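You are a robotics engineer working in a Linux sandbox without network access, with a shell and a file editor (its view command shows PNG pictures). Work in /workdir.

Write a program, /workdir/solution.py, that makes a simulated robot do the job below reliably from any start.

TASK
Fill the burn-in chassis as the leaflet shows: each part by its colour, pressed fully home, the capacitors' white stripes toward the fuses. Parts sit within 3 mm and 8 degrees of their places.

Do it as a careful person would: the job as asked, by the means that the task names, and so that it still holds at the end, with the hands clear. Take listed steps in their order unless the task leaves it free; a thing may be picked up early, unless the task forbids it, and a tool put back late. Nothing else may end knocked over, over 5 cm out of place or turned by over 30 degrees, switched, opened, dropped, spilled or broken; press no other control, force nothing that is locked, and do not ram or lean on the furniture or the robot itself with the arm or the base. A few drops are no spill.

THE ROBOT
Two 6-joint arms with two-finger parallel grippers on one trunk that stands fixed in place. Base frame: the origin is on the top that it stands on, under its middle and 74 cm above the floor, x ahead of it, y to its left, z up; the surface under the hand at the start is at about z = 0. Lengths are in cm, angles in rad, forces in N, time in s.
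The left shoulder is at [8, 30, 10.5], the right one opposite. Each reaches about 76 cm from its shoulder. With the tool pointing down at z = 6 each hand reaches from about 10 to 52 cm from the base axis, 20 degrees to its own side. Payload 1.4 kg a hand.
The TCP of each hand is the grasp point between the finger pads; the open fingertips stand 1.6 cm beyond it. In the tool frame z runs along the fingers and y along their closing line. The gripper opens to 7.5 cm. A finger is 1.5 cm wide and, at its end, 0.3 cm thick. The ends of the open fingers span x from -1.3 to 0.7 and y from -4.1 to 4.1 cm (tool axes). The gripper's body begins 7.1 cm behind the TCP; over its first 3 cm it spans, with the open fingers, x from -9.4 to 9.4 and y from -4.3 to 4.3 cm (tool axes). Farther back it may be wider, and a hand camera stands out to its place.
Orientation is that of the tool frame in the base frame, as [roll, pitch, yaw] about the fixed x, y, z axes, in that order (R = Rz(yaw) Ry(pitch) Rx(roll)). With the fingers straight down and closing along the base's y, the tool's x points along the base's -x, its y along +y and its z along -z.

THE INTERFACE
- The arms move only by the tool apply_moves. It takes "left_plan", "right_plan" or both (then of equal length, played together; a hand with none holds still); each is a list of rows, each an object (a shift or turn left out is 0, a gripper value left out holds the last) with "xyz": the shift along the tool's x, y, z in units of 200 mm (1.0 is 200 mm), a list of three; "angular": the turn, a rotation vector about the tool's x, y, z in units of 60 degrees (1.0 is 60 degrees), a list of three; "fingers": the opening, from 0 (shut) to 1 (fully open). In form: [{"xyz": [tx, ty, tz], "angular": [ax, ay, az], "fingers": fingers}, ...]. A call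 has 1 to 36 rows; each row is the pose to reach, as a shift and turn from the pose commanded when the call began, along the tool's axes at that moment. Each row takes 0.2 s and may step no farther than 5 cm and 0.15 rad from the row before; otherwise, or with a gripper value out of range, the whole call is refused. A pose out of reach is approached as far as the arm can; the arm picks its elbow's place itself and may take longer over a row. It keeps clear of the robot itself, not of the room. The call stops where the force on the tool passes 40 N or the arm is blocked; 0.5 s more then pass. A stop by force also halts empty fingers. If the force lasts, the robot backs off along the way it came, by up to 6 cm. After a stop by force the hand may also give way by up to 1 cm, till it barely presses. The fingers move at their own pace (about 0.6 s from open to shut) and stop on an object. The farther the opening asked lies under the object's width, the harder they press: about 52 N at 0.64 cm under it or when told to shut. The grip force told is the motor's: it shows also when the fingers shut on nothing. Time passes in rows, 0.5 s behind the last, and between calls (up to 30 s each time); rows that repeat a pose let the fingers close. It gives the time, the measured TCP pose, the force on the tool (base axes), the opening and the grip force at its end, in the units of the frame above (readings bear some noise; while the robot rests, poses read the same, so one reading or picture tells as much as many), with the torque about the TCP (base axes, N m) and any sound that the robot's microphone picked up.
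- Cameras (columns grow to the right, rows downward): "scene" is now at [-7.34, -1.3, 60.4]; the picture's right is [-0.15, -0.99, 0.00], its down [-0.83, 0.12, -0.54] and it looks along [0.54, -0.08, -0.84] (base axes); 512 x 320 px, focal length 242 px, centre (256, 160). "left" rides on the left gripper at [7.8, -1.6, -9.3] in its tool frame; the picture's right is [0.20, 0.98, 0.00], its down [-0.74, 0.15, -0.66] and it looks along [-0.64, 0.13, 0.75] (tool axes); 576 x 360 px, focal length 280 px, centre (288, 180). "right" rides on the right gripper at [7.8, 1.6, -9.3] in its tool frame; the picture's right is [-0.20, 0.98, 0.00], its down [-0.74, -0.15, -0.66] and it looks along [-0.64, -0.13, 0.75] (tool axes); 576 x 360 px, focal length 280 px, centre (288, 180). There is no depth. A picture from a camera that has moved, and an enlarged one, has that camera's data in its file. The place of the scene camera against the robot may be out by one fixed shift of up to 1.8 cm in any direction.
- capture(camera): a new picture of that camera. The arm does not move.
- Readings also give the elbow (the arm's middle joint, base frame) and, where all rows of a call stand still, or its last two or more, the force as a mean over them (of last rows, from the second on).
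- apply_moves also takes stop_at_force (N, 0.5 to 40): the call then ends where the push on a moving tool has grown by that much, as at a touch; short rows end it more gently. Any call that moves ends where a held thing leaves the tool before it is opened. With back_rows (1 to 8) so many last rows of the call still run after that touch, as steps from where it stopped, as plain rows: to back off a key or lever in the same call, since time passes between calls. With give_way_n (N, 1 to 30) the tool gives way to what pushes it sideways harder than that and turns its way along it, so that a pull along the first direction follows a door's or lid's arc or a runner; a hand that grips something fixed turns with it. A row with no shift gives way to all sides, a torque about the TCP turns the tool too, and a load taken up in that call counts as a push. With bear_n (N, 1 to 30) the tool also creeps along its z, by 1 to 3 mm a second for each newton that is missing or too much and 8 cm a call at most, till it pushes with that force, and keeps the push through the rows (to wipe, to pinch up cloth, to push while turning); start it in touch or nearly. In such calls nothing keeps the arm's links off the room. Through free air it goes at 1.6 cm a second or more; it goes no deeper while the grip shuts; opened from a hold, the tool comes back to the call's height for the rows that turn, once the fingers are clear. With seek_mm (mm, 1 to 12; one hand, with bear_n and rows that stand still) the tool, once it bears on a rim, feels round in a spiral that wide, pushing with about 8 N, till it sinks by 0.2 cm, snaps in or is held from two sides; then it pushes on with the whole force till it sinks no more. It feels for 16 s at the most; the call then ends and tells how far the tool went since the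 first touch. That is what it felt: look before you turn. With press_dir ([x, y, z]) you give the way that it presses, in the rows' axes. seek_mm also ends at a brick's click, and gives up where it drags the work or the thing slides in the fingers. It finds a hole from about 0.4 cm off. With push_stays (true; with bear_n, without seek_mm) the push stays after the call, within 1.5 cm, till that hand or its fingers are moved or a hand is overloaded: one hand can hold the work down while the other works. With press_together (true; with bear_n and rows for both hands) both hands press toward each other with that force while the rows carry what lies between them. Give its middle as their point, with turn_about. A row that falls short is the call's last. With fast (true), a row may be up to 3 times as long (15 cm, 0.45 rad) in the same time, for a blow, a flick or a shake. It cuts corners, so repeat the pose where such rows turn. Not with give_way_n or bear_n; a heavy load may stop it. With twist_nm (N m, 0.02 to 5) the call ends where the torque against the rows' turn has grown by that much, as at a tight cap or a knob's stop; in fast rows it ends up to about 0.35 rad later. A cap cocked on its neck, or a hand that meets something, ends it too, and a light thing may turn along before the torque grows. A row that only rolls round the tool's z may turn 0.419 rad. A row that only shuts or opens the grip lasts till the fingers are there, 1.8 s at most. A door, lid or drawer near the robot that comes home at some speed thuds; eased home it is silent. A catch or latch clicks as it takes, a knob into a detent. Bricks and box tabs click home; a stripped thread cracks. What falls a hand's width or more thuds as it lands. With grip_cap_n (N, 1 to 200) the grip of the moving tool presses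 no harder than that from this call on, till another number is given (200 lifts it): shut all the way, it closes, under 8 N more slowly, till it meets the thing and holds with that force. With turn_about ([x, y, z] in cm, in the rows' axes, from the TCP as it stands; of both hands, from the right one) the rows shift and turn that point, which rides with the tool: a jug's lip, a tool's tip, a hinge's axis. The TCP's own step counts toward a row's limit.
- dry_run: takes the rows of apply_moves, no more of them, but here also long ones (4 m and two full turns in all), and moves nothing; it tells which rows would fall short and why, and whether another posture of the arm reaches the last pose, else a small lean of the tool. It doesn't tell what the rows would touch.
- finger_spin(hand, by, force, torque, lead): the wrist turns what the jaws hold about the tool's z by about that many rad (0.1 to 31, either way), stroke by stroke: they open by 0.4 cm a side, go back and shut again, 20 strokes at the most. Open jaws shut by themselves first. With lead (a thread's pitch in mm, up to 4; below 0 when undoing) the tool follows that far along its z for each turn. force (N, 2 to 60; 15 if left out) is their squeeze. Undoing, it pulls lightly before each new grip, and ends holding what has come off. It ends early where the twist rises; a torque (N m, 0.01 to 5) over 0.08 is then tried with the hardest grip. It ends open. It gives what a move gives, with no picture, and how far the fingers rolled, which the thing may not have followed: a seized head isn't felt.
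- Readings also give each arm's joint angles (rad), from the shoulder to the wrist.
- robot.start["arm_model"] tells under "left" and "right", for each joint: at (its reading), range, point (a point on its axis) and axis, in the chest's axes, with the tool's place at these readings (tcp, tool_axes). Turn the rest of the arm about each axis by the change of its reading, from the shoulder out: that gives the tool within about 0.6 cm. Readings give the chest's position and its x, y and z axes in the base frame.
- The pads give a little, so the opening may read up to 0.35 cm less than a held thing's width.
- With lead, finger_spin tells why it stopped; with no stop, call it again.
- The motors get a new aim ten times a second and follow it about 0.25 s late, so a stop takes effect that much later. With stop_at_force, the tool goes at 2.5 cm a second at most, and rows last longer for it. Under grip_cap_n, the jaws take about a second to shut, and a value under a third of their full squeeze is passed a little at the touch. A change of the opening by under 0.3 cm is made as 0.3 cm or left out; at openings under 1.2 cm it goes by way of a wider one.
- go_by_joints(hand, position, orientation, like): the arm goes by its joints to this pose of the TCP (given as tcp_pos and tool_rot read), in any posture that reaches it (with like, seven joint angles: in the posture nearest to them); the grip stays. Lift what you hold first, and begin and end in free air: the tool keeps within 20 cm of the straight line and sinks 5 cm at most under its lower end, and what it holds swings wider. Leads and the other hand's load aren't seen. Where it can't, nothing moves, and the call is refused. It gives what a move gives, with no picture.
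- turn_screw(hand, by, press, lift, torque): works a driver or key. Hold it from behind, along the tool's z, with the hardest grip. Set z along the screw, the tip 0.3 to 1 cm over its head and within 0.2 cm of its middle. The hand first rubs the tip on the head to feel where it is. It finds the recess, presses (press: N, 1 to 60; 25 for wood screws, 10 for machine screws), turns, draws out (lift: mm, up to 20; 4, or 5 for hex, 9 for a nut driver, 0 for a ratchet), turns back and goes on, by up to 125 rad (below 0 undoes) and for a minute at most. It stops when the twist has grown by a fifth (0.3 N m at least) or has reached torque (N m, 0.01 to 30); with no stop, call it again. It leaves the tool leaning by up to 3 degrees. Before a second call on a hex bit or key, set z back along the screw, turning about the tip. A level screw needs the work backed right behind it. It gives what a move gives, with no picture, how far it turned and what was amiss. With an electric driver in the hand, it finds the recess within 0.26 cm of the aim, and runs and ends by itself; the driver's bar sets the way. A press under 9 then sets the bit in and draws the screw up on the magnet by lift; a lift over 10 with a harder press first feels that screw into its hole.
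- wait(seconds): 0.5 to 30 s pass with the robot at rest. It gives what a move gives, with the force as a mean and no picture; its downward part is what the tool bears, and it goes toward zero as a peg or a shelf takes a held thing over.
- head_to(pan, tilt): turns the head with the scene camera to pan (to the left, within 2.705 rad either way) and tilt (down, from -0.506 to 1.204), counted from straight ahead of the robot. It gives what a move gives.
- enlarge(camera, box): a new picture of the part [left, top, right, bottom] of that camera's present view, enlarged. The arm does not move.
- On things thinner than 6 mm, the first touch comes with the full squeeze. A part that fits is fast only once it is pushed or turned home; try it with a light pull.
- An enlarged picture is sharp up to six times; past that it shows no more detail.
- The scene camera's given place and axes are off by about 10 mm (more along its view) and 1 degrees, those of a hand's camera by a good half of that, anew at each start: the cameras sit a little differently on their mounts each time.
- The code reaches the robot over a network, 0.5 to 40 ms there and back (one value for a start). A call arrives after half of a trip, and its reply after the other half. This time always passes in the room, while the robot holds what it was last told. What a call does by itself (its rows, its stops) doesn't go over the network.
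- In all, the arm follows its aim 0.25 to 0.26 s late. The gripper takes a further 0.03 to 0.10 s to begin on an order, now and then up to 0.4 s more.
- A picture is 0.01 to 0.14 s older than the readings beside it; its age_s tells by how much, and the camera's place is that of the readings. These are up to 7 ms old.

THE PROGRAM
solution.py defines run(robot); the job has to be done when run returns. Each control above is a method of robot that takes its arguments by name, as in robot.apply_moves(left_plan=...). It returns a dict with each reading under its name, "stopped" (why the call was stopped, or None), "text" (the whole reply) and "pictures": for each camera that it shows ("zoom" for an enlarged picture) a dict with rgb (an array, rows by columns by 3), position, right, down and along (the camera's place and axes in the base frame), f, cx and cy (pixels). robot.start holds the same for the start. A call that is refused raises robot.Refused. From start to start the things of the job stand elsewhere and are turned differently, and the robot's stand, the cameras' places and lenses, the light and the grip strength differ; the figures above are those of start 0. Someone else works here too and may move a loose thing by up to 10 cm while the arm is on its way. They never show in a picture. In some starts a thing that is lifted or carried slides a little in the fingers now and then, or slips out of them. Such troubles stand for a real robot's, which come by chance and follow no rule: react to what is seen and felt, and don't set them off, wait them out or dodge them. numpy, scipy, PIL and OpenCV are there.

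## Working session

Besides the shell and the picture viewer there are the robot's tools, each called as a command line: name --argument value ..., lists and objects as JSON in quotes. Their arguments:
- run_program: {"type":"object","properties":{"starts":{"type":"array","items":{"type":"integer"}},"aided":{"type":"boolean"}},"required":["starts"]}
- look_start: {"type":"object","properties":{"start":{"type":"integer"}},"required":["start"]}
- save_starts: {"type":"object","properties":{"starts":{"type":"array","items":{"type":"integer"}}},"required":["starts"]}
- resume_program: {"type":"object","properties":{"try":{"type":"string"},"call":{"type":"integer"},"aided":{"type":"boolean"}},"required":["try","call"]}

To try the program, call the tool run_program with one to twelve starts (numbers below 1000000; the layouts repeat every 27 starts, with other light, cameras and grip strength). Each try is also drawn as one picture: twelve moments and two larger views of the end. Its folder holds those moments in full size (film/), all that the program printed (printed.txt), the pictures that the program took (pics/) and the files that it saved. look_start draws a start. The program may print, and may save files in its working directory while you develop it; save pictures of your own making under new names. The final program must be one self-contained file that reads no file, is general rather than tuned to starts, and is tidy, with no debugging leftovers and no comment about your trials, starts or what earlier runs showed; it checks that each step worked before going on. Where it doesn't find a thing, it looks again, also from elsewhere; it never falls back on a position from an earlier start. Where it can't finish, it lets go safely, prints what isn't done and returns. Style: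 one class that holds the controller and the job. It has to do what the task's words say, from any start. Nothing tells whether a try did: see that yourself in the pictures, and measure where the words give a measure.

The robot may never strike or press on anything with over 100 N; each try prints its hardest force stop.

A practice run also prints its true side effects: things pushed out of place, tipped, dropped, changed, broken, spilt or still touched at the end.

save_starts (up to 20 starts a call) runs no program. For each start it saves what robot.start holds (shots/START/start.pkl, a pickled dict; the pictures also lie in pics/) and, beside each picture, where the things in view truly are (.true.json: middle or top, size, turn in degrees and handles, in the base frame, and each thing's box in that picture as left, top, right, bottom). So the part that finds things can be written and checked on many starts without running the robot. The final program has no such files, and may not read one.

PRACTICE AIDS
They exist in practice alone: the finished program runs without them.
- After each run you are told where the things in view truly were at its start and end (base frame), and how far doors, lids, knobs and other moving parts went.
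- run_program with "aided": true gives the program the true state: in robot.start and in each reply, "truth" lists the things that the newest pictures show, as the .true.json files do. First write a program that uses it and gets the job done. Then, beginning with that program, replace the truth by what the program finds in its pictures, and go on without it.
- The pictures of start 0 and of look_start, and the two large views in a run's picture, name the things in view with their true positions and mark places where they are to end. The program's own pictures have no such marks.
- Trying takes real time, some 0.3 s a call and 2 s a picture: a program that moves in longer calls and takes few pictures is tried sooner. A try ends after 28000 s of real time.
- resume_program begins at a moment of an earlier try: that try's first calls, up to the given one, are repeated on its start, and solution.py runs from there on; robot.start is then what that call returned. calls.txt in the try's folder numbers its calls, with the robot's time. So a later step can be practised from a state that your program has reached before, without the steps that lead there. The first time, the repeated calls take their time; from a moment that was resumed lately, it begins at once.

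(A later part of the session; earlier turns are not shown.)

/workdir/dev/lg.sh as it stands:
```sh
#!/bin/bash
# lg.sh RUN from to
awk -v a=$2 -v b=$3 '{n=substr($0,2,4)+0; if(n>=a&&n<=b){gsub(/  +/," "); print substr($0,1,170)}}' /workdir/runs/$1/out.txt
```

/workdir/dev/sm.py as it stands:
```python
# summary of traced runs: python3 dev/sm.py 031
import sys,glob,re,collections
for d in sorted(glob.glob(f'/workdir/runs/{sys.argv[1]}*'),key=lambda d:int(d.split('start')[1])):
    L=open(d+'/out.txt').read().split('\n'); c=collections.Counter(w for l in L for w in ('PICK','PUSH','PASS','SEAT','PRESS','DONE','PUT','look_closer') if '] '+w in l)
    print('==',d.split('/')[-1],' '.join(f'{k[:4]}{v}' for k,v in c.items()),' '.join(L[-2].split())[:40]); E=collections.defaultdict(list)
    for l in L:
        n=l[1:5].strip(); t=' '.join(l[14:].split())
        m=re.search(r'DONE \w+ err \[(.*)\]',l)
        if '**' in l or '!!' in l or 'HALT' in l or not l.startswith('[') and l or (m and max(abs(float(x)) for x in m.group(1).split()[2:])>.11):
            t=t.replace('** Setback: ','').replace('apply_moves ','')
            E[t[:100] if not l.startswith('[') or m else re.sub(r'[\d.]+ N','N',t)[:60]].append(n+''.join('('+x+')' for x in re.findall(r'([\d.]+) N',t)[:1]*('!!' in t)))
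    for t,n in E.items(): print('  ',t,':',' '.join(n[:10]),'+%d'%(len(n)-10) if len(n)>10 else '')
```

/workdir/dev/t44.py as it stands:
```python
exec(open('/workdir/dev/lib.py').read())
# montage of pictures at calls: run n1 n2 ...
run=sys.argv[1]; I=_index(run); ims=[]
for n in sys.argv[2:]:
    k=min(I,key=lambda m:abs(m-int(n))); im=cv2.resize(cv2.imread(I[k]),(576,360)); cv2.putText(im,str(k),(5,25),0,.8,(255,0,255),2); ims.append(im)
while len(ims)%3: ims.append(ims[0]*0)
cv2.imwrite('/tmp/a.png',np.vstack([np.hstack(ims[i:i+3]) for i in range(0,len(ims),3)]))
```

run_program --starts '[134,138,139,140,141,142,144,145,146,148,149,151]' --aided true

```text
start 134: the program ran to its end; ended at 1694 s after 1273 calls; force stops 0; side effects: none; picture: runs/047_start134/film.png
truly, at the start (base frame, cm): blue plug-in capacitor middle [51.9, 8.3, 2.0], turned 40.0 degrees; brown plug-in capacitor middle [43.1, 13.1, 2.1], turned 171.0 degrees; brown plug-in capacitor middle [50.4, -25.1, 2.1], turned 136.0 degrees; blue plug-in capacitor middle [48.7, -39.4, 2.0], turned 84.0 degrees; orange plug-in relay middle [49.5, -15.3, 2.1], turned -51.0 degrees; orange plug-in relay middle [45.2, 18.0, 2.1], turned 71.0 degrees; orange plug-in relay middle [38.5, -30.0, 3.6], turned -90.0 degrees; red shorting link middle [51.0, -44.2, 1.4], turned 50.0 degrees; red shorting link middle [36.6, -40.8, 1.4], turned -98.0 degrees; yellow blade fuse middle [30.5, -30.0, 3.1], turned -90.0 degrees; blue blade fuse middle [30.5, 8.0, 3.1], turned -90.0 degrees; yellow blade fuse middle [26.8, 19.1, 1.3], turned 32.0 degrees; blue blade fuse middle [23.6, 4.5, 1.3], turned -77.0 degrees; burn-in chassis middle [37.5, -11.0, 2.5], turned -90.0 degrees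; burn-in kit board middle [36.5, -11.0, 1.3], turned -90.0 degrees; burn-in leaflet middle [63.5, -18.0, 13.3], turned -90.0 degrees
truly, at the end (base frame, cm): blue plug-in capacitor middle [42.7, -0.2, 5.8], turned -90.0 degrees; brown plug-in capacitor middle [42.7, -11.0, 5.8], turned -90.0 degrees; brown plug-in capacitor middle [42.7, -5.6, 5.8], turned -90.0 degrees; blue plug-in capacitor middle [42.7, -16.4, 5.8], turned -90.0 degrees; orange plug-in relay middle [37.3, -13.7, 5.2], turned 90.0 degrees; orange plug-in relay middle [37.3, -8.3, 5.2], turned 89.0 degrees; orange plug-in relay middle [37.3, -2.9, 5.2], turned -91.0 degrees; red shorting link middle [42.7, -21.8, 4.7], turned -90.0 degrees; red shorting link middle [37.3, -21.8, 4.7], turned -90.0 degrees; yellow blade fuse middle [32.1, -0.2, 4.7], turned 90.0 degrees; blue blade fuse middle [32.1, -5.6, 4.7], turned -90.0 degrees; yellow blade fuse middle [32.1, -11.0, 4.7], turned 90.0 degrees; blue blade fuse middle [32.1, -16.4, 4.7], turned 90.0 degrees

start 138: the program ran to its end; ended at 1320 s after 992 calls; force stops 0; side effects: none; picture: runs/047_start138/film.png
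truly, at the start (base frame, cm): blue plug-in capacitor middle [56.4, 9.2, 1.3], turned 3.0 degrees; brown plug-in capacitor middle [41.9, 15.0, 2.0], turned -13.0 degrees; brown plug-in capacitor middle [46.5, -30.0, 4.2], turned 0.0 degrees; blue plug-in capacitor middle [40.4, -43.4, 2.1], turned -135.0 degrees; orange plug-in relay middle [50.2, -0.5, 2.1], turned -91.0 degrees; orange plug-in relay middle [32.3, 20.6, 2.1], turned -58.0 degrees; orange plug-in relay middle [38.5, -30.0, 3.6], turned -90.0 degrees; red shorting link middle [45.5, -40.7, 1.4], turned -139.0 degrees; red shorting link middle [30.5, -36.5, 3.1], turned -90.0 degrees; yellow blade fuse middle [30.5, -30.0, 3.1], turned -90.0 degrees; blue blade fuse middle [30.5, 8.0, 3.1], turned -90.0 degrees; yellow blade fuse middle [30.5, 14.5, 3.1], turned -90.0 degrees; blue blade fuse middle [25.0, 8.0, 3.1], turned -90.0 degrees; burn-in chassis middle [37.5, -11.0, 2.5], turned -90.0 degrees; burn-in kit board middle [36.5, -11.0, 1.3], turned -90.0 degrees; burn-in leaflet middle [63.5, -18.0, 13.3], turned -90.0 degrees
truly, at the end (base frame, cm): blue plug-in capacitor middle [42.7, -16.4, 5.8], turned -90.0 degrees; brown plug-in capacitor middle [42.7, -11.0, 5.8], turned -90.0 degrees; brown plug-in capacitor middle [42.7, -5.6, 5.8], turned -90.0 degrees; blue plug-in capacitor middle [42.7, -0.2, 5.8], turned -90.0 degrees; orange plug-in relay middle [37.3, -13.7, 5.2], turned 91.0 degrees; orange plug-in relay middle [37.3, -8.3, 5.2], turned 91.0 degrees; orange plug-in relay middle [37.3, -2.9, 5.2], turned -90.0 degrees; red shorting link middle [37.3, -21.8, 4.7], turned 90.0 degrees; red shorting link middle [42.7, -21.8, 4.7], turned -90.0 degrees; yellow blade fuse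 middle [32.1, -11.0, 4.7], turned -90.0 degrees; blue blade fuse middle [32.1, -16.4, 4.7], turned -90.0 degrees; yellow blade fuse middle [32.1, -0.2, 4.7], turned -90.0 degrees; blue blade fuse middle [32.1, -5.6, 4.7], turned -90.0 degrees

start 139: the program ran to its end; ended at 2982 s after 2400 calls; force stops 1, the hardest at 40 N; side effects: burn relay6 on the floor; burn leaflet on the floor; burn fuse10 is still touched; picture: runs/047_start139/film.png
truly, at the start (base frame, cm): blue plug-in capacitor middle [54.5, 12.0, 1.3], turned -100.0 degrees; brown plug-in capacitor middle [43.5, 22.3, 2.1], turned 105.0 degrees; brown plug-in capacitor middle [49.4, -28.0, 2.2], turned 24.0 degrees; blue plug-in capacitor middle [43.5, -39.7, 2.1], turned 147.0 degrees; orange plug-in relay middle [38.5, 13.0, 3.6], turned -90.0 degrees; orange plug-in relay middle [43.4, 26.6, 2.1], turned -90.0 degrees; orange plug-in relay middle [50.8, -17.2, 2.1], turned -105.0 degrees; red shorting link middle [38.4, -40.4, 1.4], turned 109.0 degrees; red shorting link middle [30.5, -31.5, 3.1], turned -90.0 degrees; yellow blade fuse middle [30.5, -25.0, 3.1], turned -90.0 degrees; blue blade fuse middle [30.5, 13.0, 3.1], turned -90.0 degrees; yellow blade fuse middle [29.3, 23.3, 1.3], turned 91.0 degrees; blue blade fuse middle [24.9, 16.5, 1.3], turned -93.0 degrees; burn-in chassis middle [37.5, -6.0, 2.5], turned -90.0 degrees; burn-in kit board middle [36.5, -6.0, 1.3], turned -90.0 degrees; burn-in leaflet middle [63.5, -13.0, 13.3], turned -90.0 degrees
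truly, at the end (base frame, cm): blue plug-in capacitor middle [45.5, 7.0, 5.8], turned -74.0 degrees; brown plug-in capacitor middle [47.0, 1.9, 5.8], turned -74.0 degrees; brown plug-in capacitor middle [48.5, -3.3, 5.8], turned -74.0 degrees; blue plug-in capacitor middle [50.0, -8.5, 5.8], turned -74.0 degrees; orange plug-in relay middle [41.0, 2.9, 5.2], turned -74.0 degrees; orange plug-in relay middle [42.5, -2.2, 5.2], turned 107.0 degrees; red shorting link middle [46.3, -15.2, 4.7], turned 107.0 degrees; red shorting link middle [51.5, -13.7, 4.7], turned -74.0 degrees; yellow blade fuse middle [35.3, 4.1, 4.7], turned 106.0 degrees; blue blade fuse middle [36.7, -1.0, 6.3], turned -74.0 degrees; yellow blade fuse middle [29.2, 23.4, 1.3], turned 91.0 degrees; blue blade fuse middle [25.1, 16.7, 1.3], turned -93.0 degrees; burn-in kit board middle [36.6, -5.8, 1.3], turned -90.0 degrees; burn-in chassis middle [43.5, -4.8, 2.5], turned -74.0 degrees

start 140: the program ran to its end; ended at 1529 s after 1200 calls; force stops 1, the hardest at 45 N; side effects: none; picture: runs/047_start140/film.png
truly, at the start (base frame, cm): blue plug-in capacitor middle [50.3, -0.9, 2.1], turned -117.0 degrees; brown plug-in capacitor middle [51.6, 7.0, 2.1], turned -156.0 degrees; brown plug-in capacitor middle [49.9, -35.0, 2.0], turned 170.0 degrees; blue plug-in capacitor middle [41.4, -39.7, 2.0], turned -176.0 degrees; orange plug-in relay middle [38.5, 3.0, 3.6], turned -90.0 degrees; orange plug-in relay middle [38.4, 14.8, 2.1], turned -143.0 degrees; orange plug-in relay middle [38.5, -35.0, 3.6], turned -90.0 degrees; red shorting link middle [46.2, -49.0, 1.4], turned -55.0 degrees; red shorting link middle [34.8, -39.6, 1.4], turned 73.0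 degrees; yellow blade fuse middle [30.5, -35.0, 3.1], turned -90.0 degrees; blue blade fuse middle [30.5, 3.0, 3.1], turned -90.0 degrees; yellow blade fuse middle [30.0, 16.8, 1.3], turned -106.0 degrees; blue blade fuse middle [20.0, 3.6, 1.1], turned -145.0 degrees; burn-in chassis middle [37.5, -16.0, 2.5], turned -90.0 degrees; burn-in kit board middle [36.5, -16.0, 1.3], turned -90.0 degrees; burn-in leaflet middle [63.5, -23.0, 13.3], turned -90.0 degrees
truly, at the end (base frame, cm): blue plug-in capacitor middle [42.7, -5.2, 5.8], turned -90.0 degrees; brown plug-in capacitor middle [42.7, -10.6, 5.8], turned -90.0 degrees; brown plug-in capacitor middle [42.7, -16.0, 5.8], turned -90.0 degrees; blue plug-in capacitor middle [42.7, -21.4, 5.8], turned -90.0 degrees; orange plug-in relay middle [37.3, -13.3, 5.2], turned -90.0 degrees; orange plug-in relay middle [37.3, -18.7, 5.2], turned 90.0 degrees; orange plug-in relay middle [37.3, -7.9, 5.2], turned -90.0 degrees; red shorting link middle [42.7, -26.8, 4.7], turned 90.0 degrees; red shorting link middle [37.3, -26.8, 4.7], turned 90.0 degrees; yellow blade fuse middle [32.1, -5.2, 4.7], turned 90.0 degrees; blue blade fuse middle [32.1, -10.6, 4.7], turned -90.0 degrees; yellow blade fuse middle [32.1, -16.0, 4.7], turned -90.0 degrees; blue blade fuse middle [32.1, -21.4, 4.7], turned 90.0 degrees

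start 141: the program ran to its end; ended at 1457 s after 1042 calls; force stops 0; side effects: none; picture: runs/047_start141/film.png
truly, at the start (base frame, cm): blue plug-in capacitor middle [41.7, 2.1, 2.1], turned -174.0 degrees; brown plug-in capacitor middle [47.4, 13.9, 2.1], turned -112.0 degrees; brown plug-in capacitor middle [46.5, -35.0, 4.2], turned 0.0 degrees; blue plug-in capacitor middle [50.3, -45.4, 2.1], turned -148.0 degrees; orange plug-in relay middle [51.6, 5.9, 2.1], turned -71.0 degrees; orange plug-in relay middle [40.0, 13.0, 2.1], turned -141.0 degrees; orange plug-in relay middle [38.5, -35.0, 3.6], turned -90.0 degrees; red shorting link middle [42.8, -46.7, 1.4], turned 33.0 degrees; red shorting link middle [37.1, -50.4, 1.4], turned -52.0 degrees; yellow blade fuse middle [30.5, -35.0, 3.1], turned -90.0 degrees; blue blade fuse middle [24.6, -1.3, 1.3], turned 56.0 degrees; yellow blade fuse middle [24.9, 7.5, 1.3], turned 136.0 degrees; blue blade fuse middle [18.4, 7.6, 0.5], turned -41.0 degrees; burn-in chassis middle [37.5, -16.0, 2.5], turned -90.0 degrees; burn-in kit board middle [36.5, -16.0, 1.3], turned -90.0 degrees; burn-in leaflet middle [63.7, -26.2, 13.3], turned -90.0 degrees
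truly, at the end (base frame, cm): blue plug-in capacitor middle [42.7, -21.4, 5.8], turned -90.0 degrees; brown plug-in capacitor middle [42.7, -16.0, 5.8], turned -90.0 degrees; brown plug-in capacitor middle [42.7, -10.6, 5.8], turned -90.0 degrees; blue plug-in capacitor middle [42.7, -5.2, 5.8], turned -90.0 degrees; orange plug-in relay middle [37.3, -18.7, 5.2], turned -90.0 degrees; orange plug-in relay middle [37.3, -13.3, 5.2], turned 90.0 degrees; orange plug-in relay middle [37.3, -7.9, 5.2], turned -89.0 degrees; red shorting link middle [37.3, -26.8, 4.7], turned 90.0 degrees; red shorting link middle [42.7, -26.8, 4.7], turned -90.0 degrees; yellow blade fuse middle [32.1, -5.2, 4.7], turned 90.0 degrees; blue blade fuse middle [32.1, -21.4, 4.7], turned 90.0 degrees; yellow blade fuse middle [32.1, -16.0, 4.7], turned 90.0 degrees; blue blade fuse middle [32.1, -10.6, 4.7], turned 90.0 degrees

start 142: the program ran to its end; ended at 1616 s after 1253 calls; force stops 1, the hardest at 40 N; side effects: none; picture: runs/047_start142/film.png
truly, at the start (base frame, cm): blue plug-in capacitor middle [55.3, 11.4, 1.2], turned 50.0 degrees; brown plug-in capacitor middle [41.8, 18.3, 2.1], turned 35.0 degrees; brown plug-in capacitor middle [49.3, -32.9, 2.0], turned -91.0 degrees; blue plug-in capacitor middle [46.0, -51.7, 1.3], turned -65.0 degrees; orange plug-in relay middle [35.1, 8.8, 2.1], turned 177.0 degrees; orange plug-in relay middle [45.7, 19.9, 2.1], turned 35.0 degrees; orange plug-in relay middle [35.0, -29.7, 2.1], turned 4.0 degrees; red shorting link middle [39.4, -41.4, 1.4], turned 12.0 degrees; red shorting link middle [30.5, -36.5, 3.1], turned -90.0 degrees; yellow blade fuse middle [30.5, -30.0, 3.1], turned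 -90.0 degrees; blue blade fuse middle [30.5, 8.0, 3.1], turned -90.0 degrees; yellow blade fuse middle [29.0, 15.8, 3.2], turned 0.0 degrees; blue blade fuse middle [22.8, 11.9, 1.3], turned -104.0 degrees; burn-in chassis middle [37.5, -11.0, 2.5], turned -90.0 degrees; burn-in kit board middle [36.5, -11.0, 1.3], turned -90.0 degrees; burn-in leaflet middle [64.0, -19.2, 13.3], turned -89.0 degrees
truly, at the end (base frame, cm): blue plug-in capacitor middle [42.7, -16.4, 5.8], turned -90.0 degrees; brown plug-in capacitor middle [42.7, -5.6, 5.8], turned -90.0 degrees; brown plug-in capacitor middle [42.7, -11.0, 5.8], turned -90.0 degrees; blue plug-in capacitor middle [42.7, -0.2, 5.8], turned -90.0 degrees; orange plug-in relay middle [37.3, -13.7, 5.2], turned 89.0 degrees; orange plug-in relay middle [37.3, -2.9, 5.2], turned 89.0 degrees; orange plug-in relay middle [37.3, -8.3, 5.2], turned 90.0 degrees; red shorting link middle [37.3, -21.8, 4.7], turned 89.0 degrees; red shorting link middle [42.7, -21.8, 4.7], turned -90.0 degrees; yellow blade fuse middle [32.1, -11.0, 4.7], turned -90.0 degrees; blue blade fuse middle [32.1, -5.6, 4.7], turned -90.0 degrees; yellow blade fuse middle [32.1, -0.2, 4.7], turned -90.0 degrees; blue blade fuse middle [32.1, -16.4, 4.7], turned -90.0 degrees

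start 144: the program ran to its end; ended at 1543 s after 1082 calls; force stops 0; side effects: none; picture: runs/047_start144/film.png
truly, at the start (base frame, cm): blue plug-in capacitor middle [49.6, 4.4, 2.0], turned 174.0 degrees; brown plug-in capacitor middle [49.9, 9.7, 2.0], turned -24.0 degrees; brown plug-in capacitor middle [42.6, -37.7, 2.1], turned 178.0 degrees; blue plug-in capacitor middle [49.5, -38.8, 2.0], turned 23.0 degrees; orange plug-in relay middle [38.5, 3.0, 3.6], turned -90.0 degrees; orange plug-in relay middle [50.3, 17.1, 2.1], turned -41.0 degrees; orange plug-in relay middle [38.5, -35.0, 3.6], turned -90.0 degrees; red shorting link middle [49.9, -47.2, 1.4], turned -53.0 degrees; red shorting link middle [37.5, -48.8, 1.4], turned -152.0 degrees; yellow blade fuse middle [30.5, -35.0, 3.1], turned -90.0 degrees; blue blade fuse middle [28.7, 4.3, 3.2], turned 0.0 degrees; yellow blade fuse middle [27.7, 17.6, 1.3], turned 157.0 degrees; blue blade fuse middle [19.2, 9.1, 0.8], turned -62.0 degrees; burn-in chassis middle [37.5, -16.0, 2.5], turned -90.0 degrees; burn-in kit board middle [36.5, -16.0, 1.3], turned -90.0 degrees; burn-in leaflet middle [63.9, -23.5, 13.3], turned -90.0 degrees
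truly, at the end (base frame, cm): blue plug-in capacitor middle [42.7, -5.2, 5.8], turned -90.0 degrees; brown plug-in capacitor middle [42.7, -16.0, 5.8], turned -90.0 degrees; brown plug-in capacitor middle [42.7, -10.6, 5.8], turned -90.0 degrees; blue plug-in capacitor middle [42.7, -21.4, 5.8], turned -90.0 degrees; orange plug-in relay middle [37.3, -13.3, 5.2], turned -89.0 degrees; orange plug-in relay middle [37.3, -18.7, 5.2], turned -90.0 degrees; orange plug-in relay middle [37.3, -7.9, 5.2], turned -90.0 degrees; red shorting link middle [42.7, -26.8, 4.7], turned -90.0 degrees; red shorting link middle [37.3, -26.8, 4.7], turned -90.0 degrees; yellow blade fuse middle [32.1, -5.2, 4.7], turned 90.0 degrees; blue blade fuse middle [32.1, -10.6, 4.7], turned 90.0 degrees; yellow blade fuse middle [32.1, -16.0, 4.7], turned -90.0 degrees; blue blade fuse middle [32.1, -21.4, 4.7], turned 90.0 degrees

start 145: the program ran to its end; ended at 1633 s after 1240 calls; force stops 0; side effects: none; picture: runs/047_start145/film.png
truly, at the start (base frame, cm): blue plug-in capacitor middle [39.8, 8.2, 4.3], turned 65.0 degrees; brown plug-in capacitor middle [44.3, 17.6, 2.1], turned 97.0 degrees; brown plug-in capacitor middle [46.5, -30.0, 4.2], turned 0.0 degrees; blue plug-in capacitor middle [46.1, -44.2, 2.1], turned 97.0 degrees; orange plug-in relay middle [49.7, -6.0, 2.1], turned -118.0 degrees; orange plug-in relay middle [43.3, 23.1, 2.1], turned -41.0 degrees; orange plug-in relay middle [38.5, -30.0, 3.6], turned -90.0 degrees; red shorting link middle [42.1, -36.5, 1.4], turned 0.0 degrees; red shorting link middle [30.5, -36.5, 3.1], turned -90.0 degrees; yellow blade fuse middle [30.5, -30.0, 3.1], turned -90.0 degrees; blue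 blade fuse middle [32.4, 10.8, 2.2], turned -13.0 degrees; yellow blade fuse middle [25.3, 16.4, 1.3], turned 37.0 degrees; blue blade fuse middle [19.0, 6.7, 0.8], turned -144.0 degrees; burn-in chassis middle [37.5, -11.0, 2.5], turned -90.0 degrees; burn-in kit board middle [36.5, -11.0, 1.3], turned -90.0 degrees; burn-in leaflet middle [64.0, -19.4, 13.3], turned -90.0 degrees
truly, at the end (base frame, cm): blue plug-in capacitor middle [42.8, -0.2, 5.8], turned -90.0 degrees; brown plug-in capacitor middle [42.7, -11.0, 5.8], turned -90.0 degrees; brown plug-in capacitor middle [42.7, -5.6, 5.8], turned -90.0 degrees; blue plug-in capacitor middle [42.7, -16.4, 5.8], turned -90.0 degrees; orange plug-in relay middle [37.3, -13.7, 5.2], turned 91.0 degrees; orange plug-in relay middle [37.3, -8.3, 5.2], turned 90.0 degrees; orange plug-in relay middle [37.3, -2.9, 5.2], turned -89.0 degrees; red shorting link middle [37.3, -21.8, 4.7], turned 89.0 degrees; red shorting link middle [42.7, -21.8, 4.7], turned -90.0 degrees; yellow blade fuse middle [32.1, -0.2, 4.7], turned -90.0 degrees; blue blade fuse middle [32.1, -5.6, 4.7], turned 90.0 degrees; yellow blade fuse middle [32.1, -11.0, 4.7], turned -90.0 degrees; blue blade fuse middle [32.1, -16.4, 4.7], turned -90.0 degrees

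start 146: the program ran to its end; ended at 1501 s after 1132 calls; force stops 0; side effects: none; picture: runs/047_start146/film.png
truly, at the start (base frame, cm): blue plug-in capacitor middle [51.0, -2.0, 2.1], turned 153.0 degrees; brown plug-in capacitor middle [42.2, 10.4, 2.1], turned 162.0 degrees; brown plug-in capacitor middle [46.5, -35.0, 4.2], turned 0.0 degrees; orange plug-in relay middle [51.6, 4.9, 2.1], turned -176.0 degrees; orange plug-in relay middle [34.2, 14.2, 2.1], turned -118.0 degrees; orange plug-in relay middle [49.0, -20.0, 2.1], turned 78.0 degrees; red shorting link middle [42.4, -41.0, 1.4], turned -84.0 degrees; red shorting link middle [30.5, -41.5, 3.1], turned -90.0 degrees; yellow blade fuse middle [30.5, -35.0, 3.1], turned -90.0 degrees; blue blade fuse middle [25.5, 7.8, 1.3], turned 140.0 degrees; yellow blade fuse middle [28.5, 15.0, 1.3], turned -121.0 degrees; blue blade fuse middle [21.5, 5.9, 1.3], turned -163.0 degrees; burn-in chassis middle [37.5, -16.0, 2.5], turned -90.0 degrees; burn-in kit board middle [36.5, -16.0, 1.3], turned -90.0 degrees; burn-in leaflet middle [63.5, -23.0, 13.3], turned -90.0 degrees
truly, at the end (base frame, cm): blue plug-in capacitor middle [42.7, -5.2, 5.8], turned -90.0 degrees; brown plug-in capacitor middle [42.7, -16.0, 5.8], turned -90.0 degrees; brown plug-in capacitor middle [42.7, -10.6, 5.8], turned -90.0 degrees; blue plug-in capacitor middle [42.7, -21.4, 5.8], turned -90.0 degrees; orange plug-in relay middle [37.3, -18.7, 5.2], turned 90.0 degrees; orange plug-in relay middle [37.3, -7.9, 5.2], turned -89.0 degrees; orange plug-in relay middle [37.3, -13.3, 5.2], turned 90.0 degrees; red shorting link middle [37.3, -26.8, 4.7], turned -90.0 degrees; red shorting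 link middle [42.7, -26.8, 4.7], turned 90.0 degrees; yellow blade fuse middle [32.1, -5.2, 4.7], turned 90.0 degrees; blue blade fuse middle [32.1, -10.6, 4.7], turned -90.0 degrees; yellow blade fuse middle [32.1, -16.0, 4.7], turned 90.0 degrees; blue blade fuse middle [32.1, -21.4, 4.7], turned 90.0 degrees

start 148: the program ran to its end; ended at 1534 s after 1174 calls; force stops 0; side effects: none; picture: runs/047_start148/film.png
truly, at the start (base frame, cm): blue plug-in capacitor middle [55.2, 12.8, 1.3], turned 104.0 degrees; brown plug-in capacitor middle [50.6, 28.3, 2.1], turned 151.0 degrees; brown plug-in capacitor middle [49.6, -14.6, 2.1], turned 107.0 degrees; blue plug-in capacitor middle [41.6, -27.3, 2.0], turned 133.0 degrees; orange plug-in relay middle [50.3, 6.7, 2.1], turned -103.0 degrees; orange plug-in relay middle [43.3, 26.7, 2.1], turned -32.0 degrees; orange plug-in relay middle [38.5, -25.0, 3.6], turned -90.0 degrees; red shorting link middle [39.7, -36.6, 1.4], turned 12.0 degrees; red shorting link middle [30.5, -31.5, 3.1], turned -90.0 degrees; yellow blade fuse middle [30.5, -25.0, 3.1], turned -90.0 degrees; blue blade fuse middle [30.5, 13.0, 3.1], turned -90.0 degrees; yellow blade fuse middle [27.0, 19.1, 1.3], turned -143.0 degrees; blue blade fuse middle [21.7, 10.2, 1.3], turned 120.0 degrees; burn-in chassis middle [37.5, -6.0, 2.5], turned -90.0 degrees; burn-in kit board middle [36.5, -6.0, 1.3], turned -90.0 degrees; burn-in leaflet middle [63.5, -13.0, 13.3], turned -90.0 degrees
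truly, at the end (base frame, cm): blue plug-in capacitor middle [42.8, 4.8, 5.8], turned -90.0 degrees; brown plug-in capacitor middle [42.7, -0.6, 5.8], turned -90.0 degrees; brown plug-in capacitor middle [42.7, -6.0, 5.8], turned -90.0 degrees; blue plug-in capacitor middle [42.7, -11.4, 5.8], turned -90.0 degrees; orange plug-in relay middle [37.3, -8.7, 5.2], turned 90.0 degrees; orange plug-in relay middle [37.3, -3.3, 5.2], turned -89.0 degrees; orange plug-in relay middle [37.3, 2.1, 5.2], turned -89.0 degrees; red shorting link middle [37.3, -16.8, 4.7], turned -90.0 degrees; red shorting link middle [42.7, -16.8, 4.7], turned -90.0 degrees; yellow blade fuse middle [32.1, 4.8, 4.7], turned -90.0 degrees; blue blade fuse middle [32.1, -0.6, 4.7], turned -90.0 degrees; yellow blade fuse middle [32.1, -6.0, 4.7], turned 90.0 degrees; blue blade fuse middle [32.1, -11.4, 4.7], turned -90.0 degrees; burn-in chassis middle [37.5, -6.0, 2.5], turned -90.0 degrees; burn-in kit board middle [36.5, -6.0, 1.3], turned -90.0 degrees

start 149: the program ran to its end; ended at 1580 s after 1157 calls; force stops 0; side effects: none; picture: runs/047_start149/film.png
truly, at the start (base frame, cm): blue plug-in capacitor middle [41.7, 1.5, 2.0], turned -168.0 degrees; brown plug-in capacitor middle [42.4, 8.9, 2.7], turned -31.0 degrees; brown plug-in capacitor middle [51.3, -30.9, 2.1], turned 42.0 degrees; blue plug-in capacitor middle [41.8, -42.8, 2.1], turned 161.0 degrees; orange plug-in relay middle [49.5, -4.5, 2.1], turned 89.0 degrees; orange plug-in relay middle [53.9, 15.7, 1.8], turned 49.0 degrees; orange plug-in relay middle [38.5, -35.0, 3.6], turned -90.0 degrees; red shorting link middle [49.8, -49.7, 1.4], turned 142.0 degrees; red shorting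 link middle [30.5, -41.5, 3.1], turned -90.0 degrees; yellow blade fuse middle [30.5, -35.0, 3.1], turned -90.0 degrees; blue blade fuse middle [30.5, 3.0, 3.1], turned -90.0 degrees; yellow blade fuse middle [30.7, 13.0, 1.3], turned -96.0 degrees; blue blade fuse middle [12.9, 1.4, 0.5], turned 135.0 degrees; burn-in chassis middle [37.5, -16.0, 2.5], turned -90.0 degrees; burn-in kit board middle [36.5, -16.0, 1.3], turned -90.0 degrees; burn-in leaflet middle [63.8, -26.1, 13.3], turned -89.0 degrees
truly, at the end (base frame, cm): blue plug-in capacitor middle [42.7, -5.2, 5.8], turned -90.0 degrees; brown plug-in capacitor middle [42.7, -16.0, 5.8], turned -90.0 degrees; brown plug-in capacitor middle [42.7, -10.6, 5.8], turned -90.0 degrees; blue plug-in capacitor middle [42.7, -21.4, 5.8], turned -90.0 degrees; orange plug-in relay middle [37.3, -18.7, 5.2], turned 90.0 degrees; orange plug-in relay middle [37.3, -13.3, 5.2], turned 90.0 degrees; orange plug-in relay middle [37.3, -7.9, 5.2], turned -90.0 degrees; red shorting link middle [37.3, -26.8, 4.7], turned 90.0 degrees; red shorting link middle [42.7, -26.8, 4.7], turned -91.0 degrees; yellow blade fuse middle [32.1, -5.2, 4.7], turned -90.0 degrees; blue blade fuse middle [32.1, -10.6, 4.7], turned -90.0 degrees; yellow blade fuse middle [32.1, -16.0, 4.7], turned 90.0 degrees; blue blade fuse middle [32.1, -21.4, 4.7], turned -90.0 degrees

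start 151: the program ran to its end; ended at 1705 s after 1242 calls; force stops 0; side effects: none; picture: runs/047_start151/film.png
truly, at the start (base frame, cm): blue plug-in capacitor middle [45.9, -5.0, 2.0], turned 90.0 degrees; brown plug-in capacitor middle [45.8, 4.0, 2.0], turned -108.0 degrees; brown plug-in capacitor middle [41.5, -40.0, 4.2], turned 0.0 degrees; blue plug-in capacitor middle [38.9, -55.7, 2.1], turned 73.0 degrees; orange plug-in relay middle [30.4, 0.2, 2.6], turned -78.0 degrees; orange plug-in relay middle [37.0, 13.5, 2.1], turned 158.0 degrees; orange plug-in relay middle [44.7, -23.8, 2.1], turned 11.0 degrees; red shorting link middle [38.3, -46.4, 1.4], turned -5.0 degrees; red shorting link middle [25.5, -46.5, 3.1], turned -90.0 degrees; yellow blade fuse middle [25.5, -40.0, 3.1], turned -90.0 degrees; blue blade fuse middle [25.7, -5.3, 3.1], turned 98.0 degrees; yellow blade fuse middle [25.5, 4.5, 3.1], turned -90.0 degrees; blue blade fuse middle [16.6, -1.0, 1.3], turned -163.0 degrees
truly, at the end (base frame, cm): blue plug-in capacitor middle [37.7, -10.2, 5.8], turned -90.0 degrees; brown plug-in capacitor middle [37.7, -21.0, 5.8], turned -90.0 degrees; brown plug-in capacitor middle [37.7, -15.6, 5.8], turned -90.0 degrees; blue plug-in capacitor middle [37.7, -26.4, 5.8], turned -90.0 degrees; orange plug-in relay middle [32.3, -18.3, 5.2], turned 91.0 degrees; orange plug-in relay middle [32.3, -12.9, 5.2], turned -90.0 degrees; orange plug-in relay middle [32.3, -23.7, 5.2], turned 90.0 degrees; red shorting link middle [32.3, -31.8, 4.7], turned -90.0 degrees; red shorting link middle [37.7, -31.8, 4.7], turned 90.0 degrees; yellow blade fuse middle [27.1, -21.0, 4.7], turned 90.0 degrees; blue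 blade fuse middle [27.1, -15.6, 4.7], turned 90.0 degrees; yellow blade fuse middle [27.1, -10.2, 4.7], turned -90.0 degrees; blue blade fuse middle [27.1, -26.4, 4.7], turned -90.0 degrees; burn-in chassis middle [32.5, -21.0, 2.5], turned -90.0 degrees; burn-in kit board middle [31.5, -21.0, 1.3], turned -90.0 degrees
```

```bash
cd /workdir; python3 dev/sm.py 047 | cut -c1-160
```

```text
== 047_start134 PICK14 PASS18 SEAT13 PRES13 DONE13 PUSH4 [1273 1693.3] cpu 127
   there is no clear way : 62 
   the part does not lie as it seemed to : 154 
   the fingers did not get round the part : 1135 
   ** All parts are home. : 1273 
== 047_start138 PICK15 PASS8 SEAT13 PRES15 DONE13 PUSH2 PUT1 [ 992 1319.0] cpu 101
   a part is no longer where it was : 75 
   the fingers did not close on the part : 519 
   no grip was found that seats the part : 645 
   ** All parts are home. : 992 
== 047_start139 PICK19 PASS11 SEAT17 PRES21 DONE16 PUSH1 PUT2 look120 [2400 2982.2] cpu 235
   DONE K3 err [ 0.18 -0.24 -0.45] : 654 
   !! stopped in row 17 (left hand): the force on the tool pass : 655(40) 
   stopped in row 17 (left hand): the force on the tool passed  : 657 
   the sockets are not seen : 673 898 
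   the part does not stand in its socket : 685 744 1642 
   the part does not go home : 712 
   DONE C2 err [ 0.18 0.38 -1.16] : 730 
   DONE C3 err [ 0.09 0.39 -0.96] : 742 
   a part is no longer where it was : 755 765 
   DONE C4 err [ 0.16 0.56 -0.66] : 866 
   the pins do not find their holes : 1083 1288 1511 
   the part looks different from each side : 1533 
   no part for K3 is found within reach : 1699 1758 1816 1875 1933 1990 2045 2104 
   no grip was found that seats the part : 2231 
   the fingers did not close on the part : 2260 
   HALT : 2400 
== 047_start140 PICK13 PASS11 SEAT14 PRES13 DONE13 PUSH2 [1200 1528.5] cpu 97
   the pins do not find their holes : 539 
   !! stopped in row 3 (right hand): the force on the tool pass : 756(45) 
   ** All parts are home. : 1200 
== 047_start141 PICK15 PASS14 SEAT13 PRES13 DONE13 PUSH1 PUT1 [1042 1455.9] cpu 104
   the fingers did not get round the part : 685 
   the fingers did not close on the part : 874 
   no grip was found that seats the part : 903 
   ** All parts are home. : 1042 
== 047_start142 PICK17 PASS10 SEAT13 PRES16 DONE13 PUSH4 [1253 1614.9] cpu 120
   !! stopped in row 7 (left hand): the force on the tool passe : 116(40) 
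   a part is no longer where it was : 139 
   the fingers did not get round the part : 287 
   !! None ["left hand out of reach, approached as far as the a : 1129 1142 
   the arm fell short : 1131 1144 
   ** All parts are home. : 1253 
== 047_start144 PUSH2 PICK18 PASS15 SEAT13 PRES14 DONE13 [1082 1542.3] cpu 130
   a part is no longer where it was : 90 100 110 186 733 
   the hands cannot meet : 206 
   there is no clear way : 223 225 549 
   ** All parts are home. : 1082 
== 047_start145 PICK16 SEAT13 PRES13 DONE13 PASS10 PUSH6 PUT1 [1240 1631.9] cpu 153
   a part is no longer where it was : 726 
   no grip was found that seats the part : 753 
   the fingers did not get round the part : 937 
   the part does not lie as it seemed to : 1043 
   ** All parts are home. : 1240 
== 047_start146 PICK16 PASS12 SEAT13 PRES14 DONE13 PUSH1 PUT2 [1132 1500.7] cpu 113
   the part does not lie as it seemed to : 188 
   no grip was found that seats the part : 524 672 
   the part is not seen in the fingers : 605 
   ** All parts are home. : 1132 
== 047_start148 PICK16 PASS13 SEAT13 PRES14 DONE13 PUSH1 [1174 1533.0] cpu 115
   the part looks different from each side : 78 
   the fingers did not get round the part : 95 
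   the part has slid in the fingers : 304 
   the part does not lie as it seemed to : 964 
   the fingers did not close on the part : 1009 
   ** All parts are home. : 1174 
== 047_start149 PICK20 PASS14 SEAT13 PRES15 DONE13 PUSH2 PUT3 [1157 1579.4] cpu 129
   a part is no longer where it was : 76 86 96 256 
   no grip was found that seats the part : 592 736 1059 
   the fingers did not get round the part : 765 
   ** All parts are home. : 1157 
== 047_start151 PICK17 PASS15 SEAT21 PRES15 DONE13 PUSH3 PUT2 look4 [1242 1704.8] cpu 127
   !! stopped in row 9 (right hand): the held thing left the to : 202 
   stopped in row 9 (right hand): the held thing left the tool; : 204 
   the part is not seen in the fingers : 605 1026 1180 
   the fingers did not get behind the part : 654 
   the part does not lie as it seemed to : 937 
   the part cannot be seated with this grip : 1033 
   the socket is out of reach with this grip : 1048 
   no grip was found that seats the part : 1057 
   !! None ["right hand out of reach, approached as far as the  : 1096 1103 1110 1117 1205 1210 
   the arm fell short : 1098 1105 1112 1119 
   ** All parts are home. : 1242 
```

```bash
cd /workdir; grep -n "PICK\|PUSH\|Setback\|!!\|DONE\|PUT\|look_closer\|align scene" runs/047_start139/out.txt | cut -d: -f2- | cut -c1-190 | head -70
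```

```text
[  73  111.1] PICK C1 right blue [  5.82 -34.04   2.14] cost 1.91  lean -90 roll -45 at [0.89 0.   0.8 ] tilt 2 open 4.1
[ 147  213.9] DONE C1 err [ 0.1   0.   -0.06]
[ 147  213.9] PICK C2 left brown [ 5.75 28.06  2.06] cost 4.02  lean-105 roll -75 at [-0.86  0.    1.07] tilt 19 open 3.1
[ 225  315.8] DONE C2 err [ 0.33 -0.32 -0.06]
[ 225  315.8] PUSH right brown [ 12.29 -22.46   2.04] [ 0.72 -9.57  0.  ] cost 4.88 open 0.0
[ 234  344.9]     align scene [(0.3, 230, 0.99)] [ 0.04 -0.   -0.07] [([37.5, -6.0, 2.5], -90.0)]
[ 240  344.9] PICK C3 right brown [ 13.27 -22.1    1.96] cost 4.03  lean  90 roll 150 at [0.89 0.   1.1 ] tilt 15 open 3.5
[ 315  458.2] DONE C3 err [ 0.14 -0.01 -0.06]
[ 315  458.2] PICK C4 left blue [17.16 18.39  1.27] cost 2.86  lean -90 roll-105 at [0.89 0.   1.3 ] tilt 17 open 3.1
[ 386  557.8] DONE C4 err [ 0.13 -0.01 -0.06]
[ 386  557.8] PICK K1 left orange [ 1.02 18.95  4.28] cost 0.06  lean  15 roll 180 at [0.  0.  1.6] tilt 14 open 4.4
[ 461  644.9] DONE K1 err [ 0.03 -0.04 -0.05]
[ 461  644.9] PICK K2 left orange [ 5.42 32.54  2.18] cost 1.34  lean -90 roll 180 at [0.68 0.   0.8 ] tilt 3 open 4.4
[ 527  732.6] DONE K2 err [ 0.06 -0.04 -0.05]
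[ 527  732.6] PICK K3 right orange [ 12.45 -10.96   2.53] cost 3.11  lean -60 roll 180 at [-0.58  0.    1.79] tilt 28 open 4.4
[ 654  876.2] DONE K3 err [ 0.18 -0.24 -0.45]
[ 654  876.2] PICK J1 right red [ -6.82 -25.55   3.88] cost 0.04  lean   0 roll  90 at [0.   0.   1.38] tilt 3 open 2.8
[ 655  880.3]   !! apply_moves stopped in row 17 (left hand): the force on the tool passed its limit at 40 N (the readings are from after the stop); the commanded pose is now the measured on
[ 657  881.8] ** Setback: stopped in row 17 (left hand): the force on the tool passed its limit at 40 N (the readings are from after the stop); the commanded pose is now the measured one
[ 659  882.7]     align scene [(0.3,), (0.8,), (2.0,)] [-0.03 -0.04  0.28] [([35.8, 18.9, 16.2], 113.0)]
[ 673  893.0] ** Setback: the sockets are not seen
[ 677  901.6]     align scene [(0.3,), (0.8,), (2.0,), (1.0, 99, 0.7)] [ 5.79  1.54 16.27] [([43.3, -4.6, 3.3], -74.0)]
[ 685  907.4] ** Setback: the part does not stand in its socket
[ 688  911.8]     align scene [(0.3,), (0.8, 113, 0.84)] [ 5.98  1.49 16.08] [([43.3, -4.6, 3.3], -74.0)]
[ 712  938.8] ** Setback: the part does not go home
[ 715  943.8]     align scene [(0.3, 111, 0.93)] [ 6.37  1.32 15.75] [([43.4, -4.6, 3.3], -74.0)]
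[ 730  958.8] DONE C2 err [ 0.18  0.38 -1.16]
[ 742  980.5] DONE C3 err [ 0.09  0.39 -0.96]
[ 744  982.7] ** Setback: the part does not stand in its socket
[ 748  990.1]     align scene [(0.3, 119, 0.92)] [ 6.37  1.34 15.77] [([43.4, -4.6, 3.3], -74.0)]
[ 753  990.1] PICK C1 left blue [ 9.95 13.28  5.75] cost 0.65  lean  45 roll -60 at [0.  0.  1.1] tilt 30 open 4.1
[ 755  996.6] ** Setback: a part is no longer where it was
[ 763 1000.8] PICK C1 left blue [ 9.55 13.2   6.21] cost 0.81  lean  30 roll -90 at [0.  0.  0.8] tilt 26 open 4.1
[ 765 1008.0] ** Setback: a part is no longer where it was
[ 773 1013.5] PICK C4 right blue [ 9.4  13.14  6.34] cost 1.74  lean  30 roll  30 at [0.  0.  1.3] tilt 31 open 3.5
[ 866 1119.3] DONE C4 err [ 0.16  0.56 -0.66]
[ 866 1119.3] PICK C1 right blue [ 8.85 -6.21  4.89] cost 3.39  lean -75 roll -45 at [0.86 0.   1.07] tilt 21 open 3.5
[ 898 1169.8] ** Setback: the sockets are not seen
[ 901 1175.1]     align scene [(0.3,), (0.8, 102, 0.88)] [ 6.03  1.45 16.12] [([43.4, -4.6, 3.3], -74.0)]
[1083 1310.6] ** Setback: the pins do not find their holes
[1085 1314.4]     align scene [(0.3, 104, 0.87)] [ 6.36  1.17 15.91] [([43.4, -4.7, 3.3], -74.0)]
[1288 1460.2] ** Setback: the pins do not find their holes
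[1511 1628.5] ** Setback: the pins do not find their holes
[1514 1633.4] PUT left
[1527 1649.4] PICK C1 right blue [-13.58   7.41   2.11] cost 2.28  lean 120 roll-135 at [-0.77  0.    1.24] tilt 30 open 4.1
[1533 1665.6] ** Setback: the part looks different from each side
[1540 1672.4] PICK C1 right blue [-13.64   7.46   2.18] cost 2.36  lean -90 roll  60 at [0.89 0.   0.8 ] tilt 2 open 4.1
[1618 1775.3] DONE C1 err [ 0.23  0.28 -0.06]
[1629 1789.6] DONE K1 err [ 0.18  0.3  -0.05]
[1640 1804.5] DONE K2 err [ 0.17  0.21 -0.05]
[1642 1807.8] ** Setback: the part does not stand in its socket
[1656 1813.0] look_closer [ 8. 22.  1.]
[1659 1818.5] look_closer [  8. -22.   1.]
[1662 1826.3] look_closer [ 8. 36.  1.]
[1665 1832.6] look_closer [  8. -36.   1.]
[1668 1838.3] look_closer [8. 0. 1.]
[1671 1846.4] look_closer [-6. 22.  1.]
[1673 1850.8] look_closer [ -6. -22.   1.]
[1676 1859.0] look_closer [-6. 36.  1.]
[1679 1866.4] look_closer [ -6. -36.   1.]
[1682 1873.3] look_closer [-6.  0.  1.]
[1685 1879.8] look_closer [-20.  22.   1.]
[1687 1882.9] look_closer [-20. -22.   1.]
[1690 1892.9] look_closer [-20.  36.   1.]
[1693 1905.0] look_closer [-20. -36.   1.]
[1695 1911.8] look_closer [-20.   0.   1.]
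[1699 1918.9] ** Setback: no part for K3 is found within reach
[1712 1923.0] look_closer [ 8. 22.  1.]
[1714 1927.4] look_closer [  8. -22.   1.]
[1718 1933.8] look_closer [ 8. 36.  1.]
```

```bash
cd /workdir; dev/lg.sh 047_start139 527 660 | cut -c1-190 | head -110; grep -n "^ *65[0-9] " runs/047_start139/calls.txt
```

```text
[ 527 732.6] proud 0.06 lean 0.2 right tilt 17 err [ 0.06 -0.04 -0.05]
[ 527 732.6] DONE K2 err [ 0.06 -0.04 -0.05]
[ 527 732.6] PICK K3 right orange [ 12.45 -10.96 2.53] cost 3.11 lean -60 roll 180 at [-0.58 0. 1.79] tilt 28 open 4.4
[ 529 738.1] located orange relay [ 12.23 -10.88 2.61] [ 0.97 -0.24 -0.07] m 1.00 err [-0.53 0.19 0.47]
[ 537 748.6] closed right w 2.71 lean -75 roll -90 at [0.6 0. 1.14] miss [ 0. -0.16 0.26]
[ 539 750.3] held lean -79 roll -0 at [-0.03 0.01 1.59] score 0.70 share 0.99 shown 0.79 moved 3.17
[ 539 750.3] err [ 0.16 -0.07 0.18]
[ 539 750.3] PASS right cost 4.21
[ 539 750.3] meeting [ 0.41 -0.25 0.6 -0.19 -0.58 1.19] lean 18 roll -90 at [0.46 0. 1.88] room 0.25
[ 541 755.4] held lean -79 roll -0 at [-0.04 -0. 1.61] score 1.01 share 1.00 shown 0.93 moved 0.03
[ 541 755.4] err [ 0.12 -0.06 0.13]
[ 543 761.0] offered [-0.02 0. 0. 0.06 -0.09 0.41]
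[ 549 768.7] closed left w 2.52 lean 18 roll -90 at [0.48 0. 1.82] miss [-0.03 -0.05 0.06]
[ 553 772.8] held lean 18 roll -90 at [ 0.47 -0.01 1.73] score 0.89 share 0.98 shown 0.88 moved 0.11
[ 553 772.8] err [ 0.03 -0.01 0.09]
[ 554 777.1] SEAT K3 left lean 18 roll -90 at [ 0.47 -0.01 1.73]
[ 557 781.4] held lean 19 roll -90 at [ 0.47 -0.01 1.7 ] score 0.33 share 0.79 shown 0.62 moved 0.03
[ 557 781.4] err [-0.07 -0.08 0.03]
[ 560 784.1] pins [-0.47 2.21 3.22 0.17 0.69 0.11] grip [ 0.46 -0. 1.74] err [ 0.06 -0.03 -0.03]
[ 563 786.2] pins [-0.74 0.22 2.14 -0.29 1.09 1.91] grip [ 0.46 -0. 1.75] err [ 0.05 -0.11 -0.04]
[ 566 788.4] pins [ 0.92 0.02 6.29 -0.79 0.15 0.07] grip [ 0.46 -0. 1.74] err [ 0.08 -0.11 -0.02]
[ 569 790.5] pins [ 1.08 -0.24 6.68 -0.96 0.09 0.06] grip [ 0.46 -0. 1.74] err [ 0.09 -0.03 0.02]
[ 570 792.9] press (16,)
[ 571 794.9] F [ 1.7 -1.9 17.6]
[ 573 796.0] pins [-0.64 1.79 0.29 0.25 0.96 0.06] grip [ 0.46 -0. 1.74] err [ 0.05 -0.07 -0.02]
[ 575 798.2] press (26,)
[ 576 800.1] F [-4.7 4.4 20.9]
[ 578 801.0] pins [-0.94 2.19 0.33 0.8 1.32 0.09] grip [ 0.46 -0.01 1.74] err [ 0.04 -0.05 -0.02]
[ 581 803.2] pins [-1.69 2.86 0.03 1. 1.47 0.09] grip [ 0.46 -0.01 1.74] err [ 0.07 -0.09 -0.05]
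[ 584 805.3] pins [-1.17 1.06 0.42 0.7 1.61 1.13] grip [ 0.46 -0. 1.73] err [ 0.12 -0.06 -0.01]
[ 587 807.5] pins [-0.41 1.47 -0.02 0.47 0.96 -1.71] grip [ 0.46 -0. 1.73] err [ 0.08 -0.11 -0.05]
[ 590 809.7] pins [ 0.69 -1.69 3.98 -0.49 0.65 -0.26] grip [ 0.46 -0. 1.73] err [ 0.08 -0.1 -0.05]
[ 593 811.8] pins [ 1.23 -0.13 4.03 -0.4 0.66 1.44] grip [ 0.46 -0. 1.73] err [ 0.13 -0.14 -0.05]
[ 597 814.1] held lean 18 roll -90 at [ 0.48 -0.01 1.69] score 0.25 share 0.70 shown 0.59 moved 0.08
[ 597 814.1] err [-0.05 -0.07 0.06]
[ 597 814.1] pins [-0.82 0.88 2.7 0.6 1.36 1.26] grip [ 0.48 -0.01 1.69] err [ 0.05 -0.08 0.02]
[ 601 816.4] held lean 18 roll -90 at [ 0.48 -0.01 1.69] score 0.15 share 0.69 shown 0.53 moved 0.00
[ 601 816.4] err [-0.04 -0.03 0.12]
[ 601 816.4] pins [-0.18 1.51 3.97 0.5 0.73 -1.3 ] grip [ 0.48 -0.01 1.69] err [ 0.09 -0.01 0.05]
[ 604 821.0] press (16,)
[ 605 822.9] F [-2.4 1.9 14.7]
[ 607 823.9] pins [-2.59 2.14 0.12 0.02 1.63 0.24] grip [ 0.46 -0. 1.73] err [ 0.08 -0.13 -0.04]
[ 609 826.0] press (26,)
[ 610 827.9] F [-4.4 3.4 21.6]
[ 612 828.9] pins [-2.77 2.38 0.1 0.02 1.72 0.24] grip [ 0.46 -0. 1.72] err [ 0.07 -0.11 -0.04]
[ 615 831.0] pins [-3.59 3.23 0.12 0.03 1.85 0.19] grip [ 0.46 -0. 1.72] err [ 0.09 -0.12 -0.04]
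[ 618 833.1] pins [-1.57 0.5 -0.04 -0.1 1.38 0.64] grip [ 0.46 -0. 1.72] err [ 0.08 -0.09 -0.05]
[ 621 835.4] pins [-0.93 -0.12 -0.27 -0.14 1.25 0.66] grip [ 0.46 -0. 1.72] err [ 0.14 -0.05 0.02]
[ 624 837.5] pins [ 0.84 -1.3 6.61 -0.98 0.16 -2.04] grip [0.45 0. 1.74] err [ 0.07 -0.14 0.01]
[ 627 839.7] pins [ 0.93 -1.41 6.88 -0.96 0.18 -2.06] grip [0.45 0. 1.75] err [ 0.08 -0.15 -0.06]
[ 628 842.1] press (16,)
[ 629 844.1] F [ 1.9 -2.7 16.3]
[ 631 845.0] pins [ 0.08 -0.51 -2.85 -0.25 1.02 -1.73] grip [ 0.46 -0. 1.73] err [ 0.13 -0.09 -0.04]
[ 633 847.3] press (26,)
[ 634 849.2] F [-0.7 0.6 20.8]
[ 636 850.3] pins [ 0.08 -0.63 -6.49 0.12 1.49 -1.1 ] grip [ 0.46 -0. 1.73] err [ 0.05 -0.11 0. ]
[ 636 850.3] press (21, 27, 33)
[ 639 856.3] F [-6.7 8. 26.9]
[ 643 860.0] PRESS K3
[ 645 862.0] proud 0.12 lean 1.5 left tilt 21 err [ 0.08 -0.14 -0.05]
[ 649 868.9] press (np.float64(22.0), np.float64(36.0))
[ 651 872.7] F [ 0.4 1.5 34.4]
[ 654 876.2] proud 0.16 lean 1.6 left tilt 21 err [ 0.18 -0.24 -0.45]
[ 654 876.2] DONE K3 err [ 0.18 -0.24 -0.45]
[ 654 876.2] PICK J1 right red [ -6.82 -25.55 3.88] cost 0.04 lean 0 roll 90 at [0. 0. 1.38] tilt 3 open 2.8
[ 655 880.3] !! apply_moves stopped in row 17 (left hand): the force on the tool passed its limit at 40 N (the readings are from after the stop); the commanded pose is no
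[ 657 881.8] ** Setback: stopped in row 17 (left hand): the force on the tool passed its limit at 40 N (the readings are from after the stop); the commanded pose is now t
[ 659 882.7] align scene [(0.3,), (0.8,), (2.0,)] [-0.03 -0.04 0.28] [([35.8, 18.9, 16.2], 113.0)]
650:650 870.8 s apply_moves
651:651 872.7 s apply_moves
652:652 873.9 s apply_moves
653:653 876.2 s apply_moves
654:654 876.2 s capture
655:655 880.3 s apply_moves
656:656 881.0 s go_by_joints
657:657 881.8 s go_by_joints
658:658 882.7 s apply_moves
659:659 882.8 s enlarge
```

```bash
cd /workdir; python3 dev/t44.py 047_start139 529 560 575 620 632 640 645 654 659
```

```text
(no output)
```

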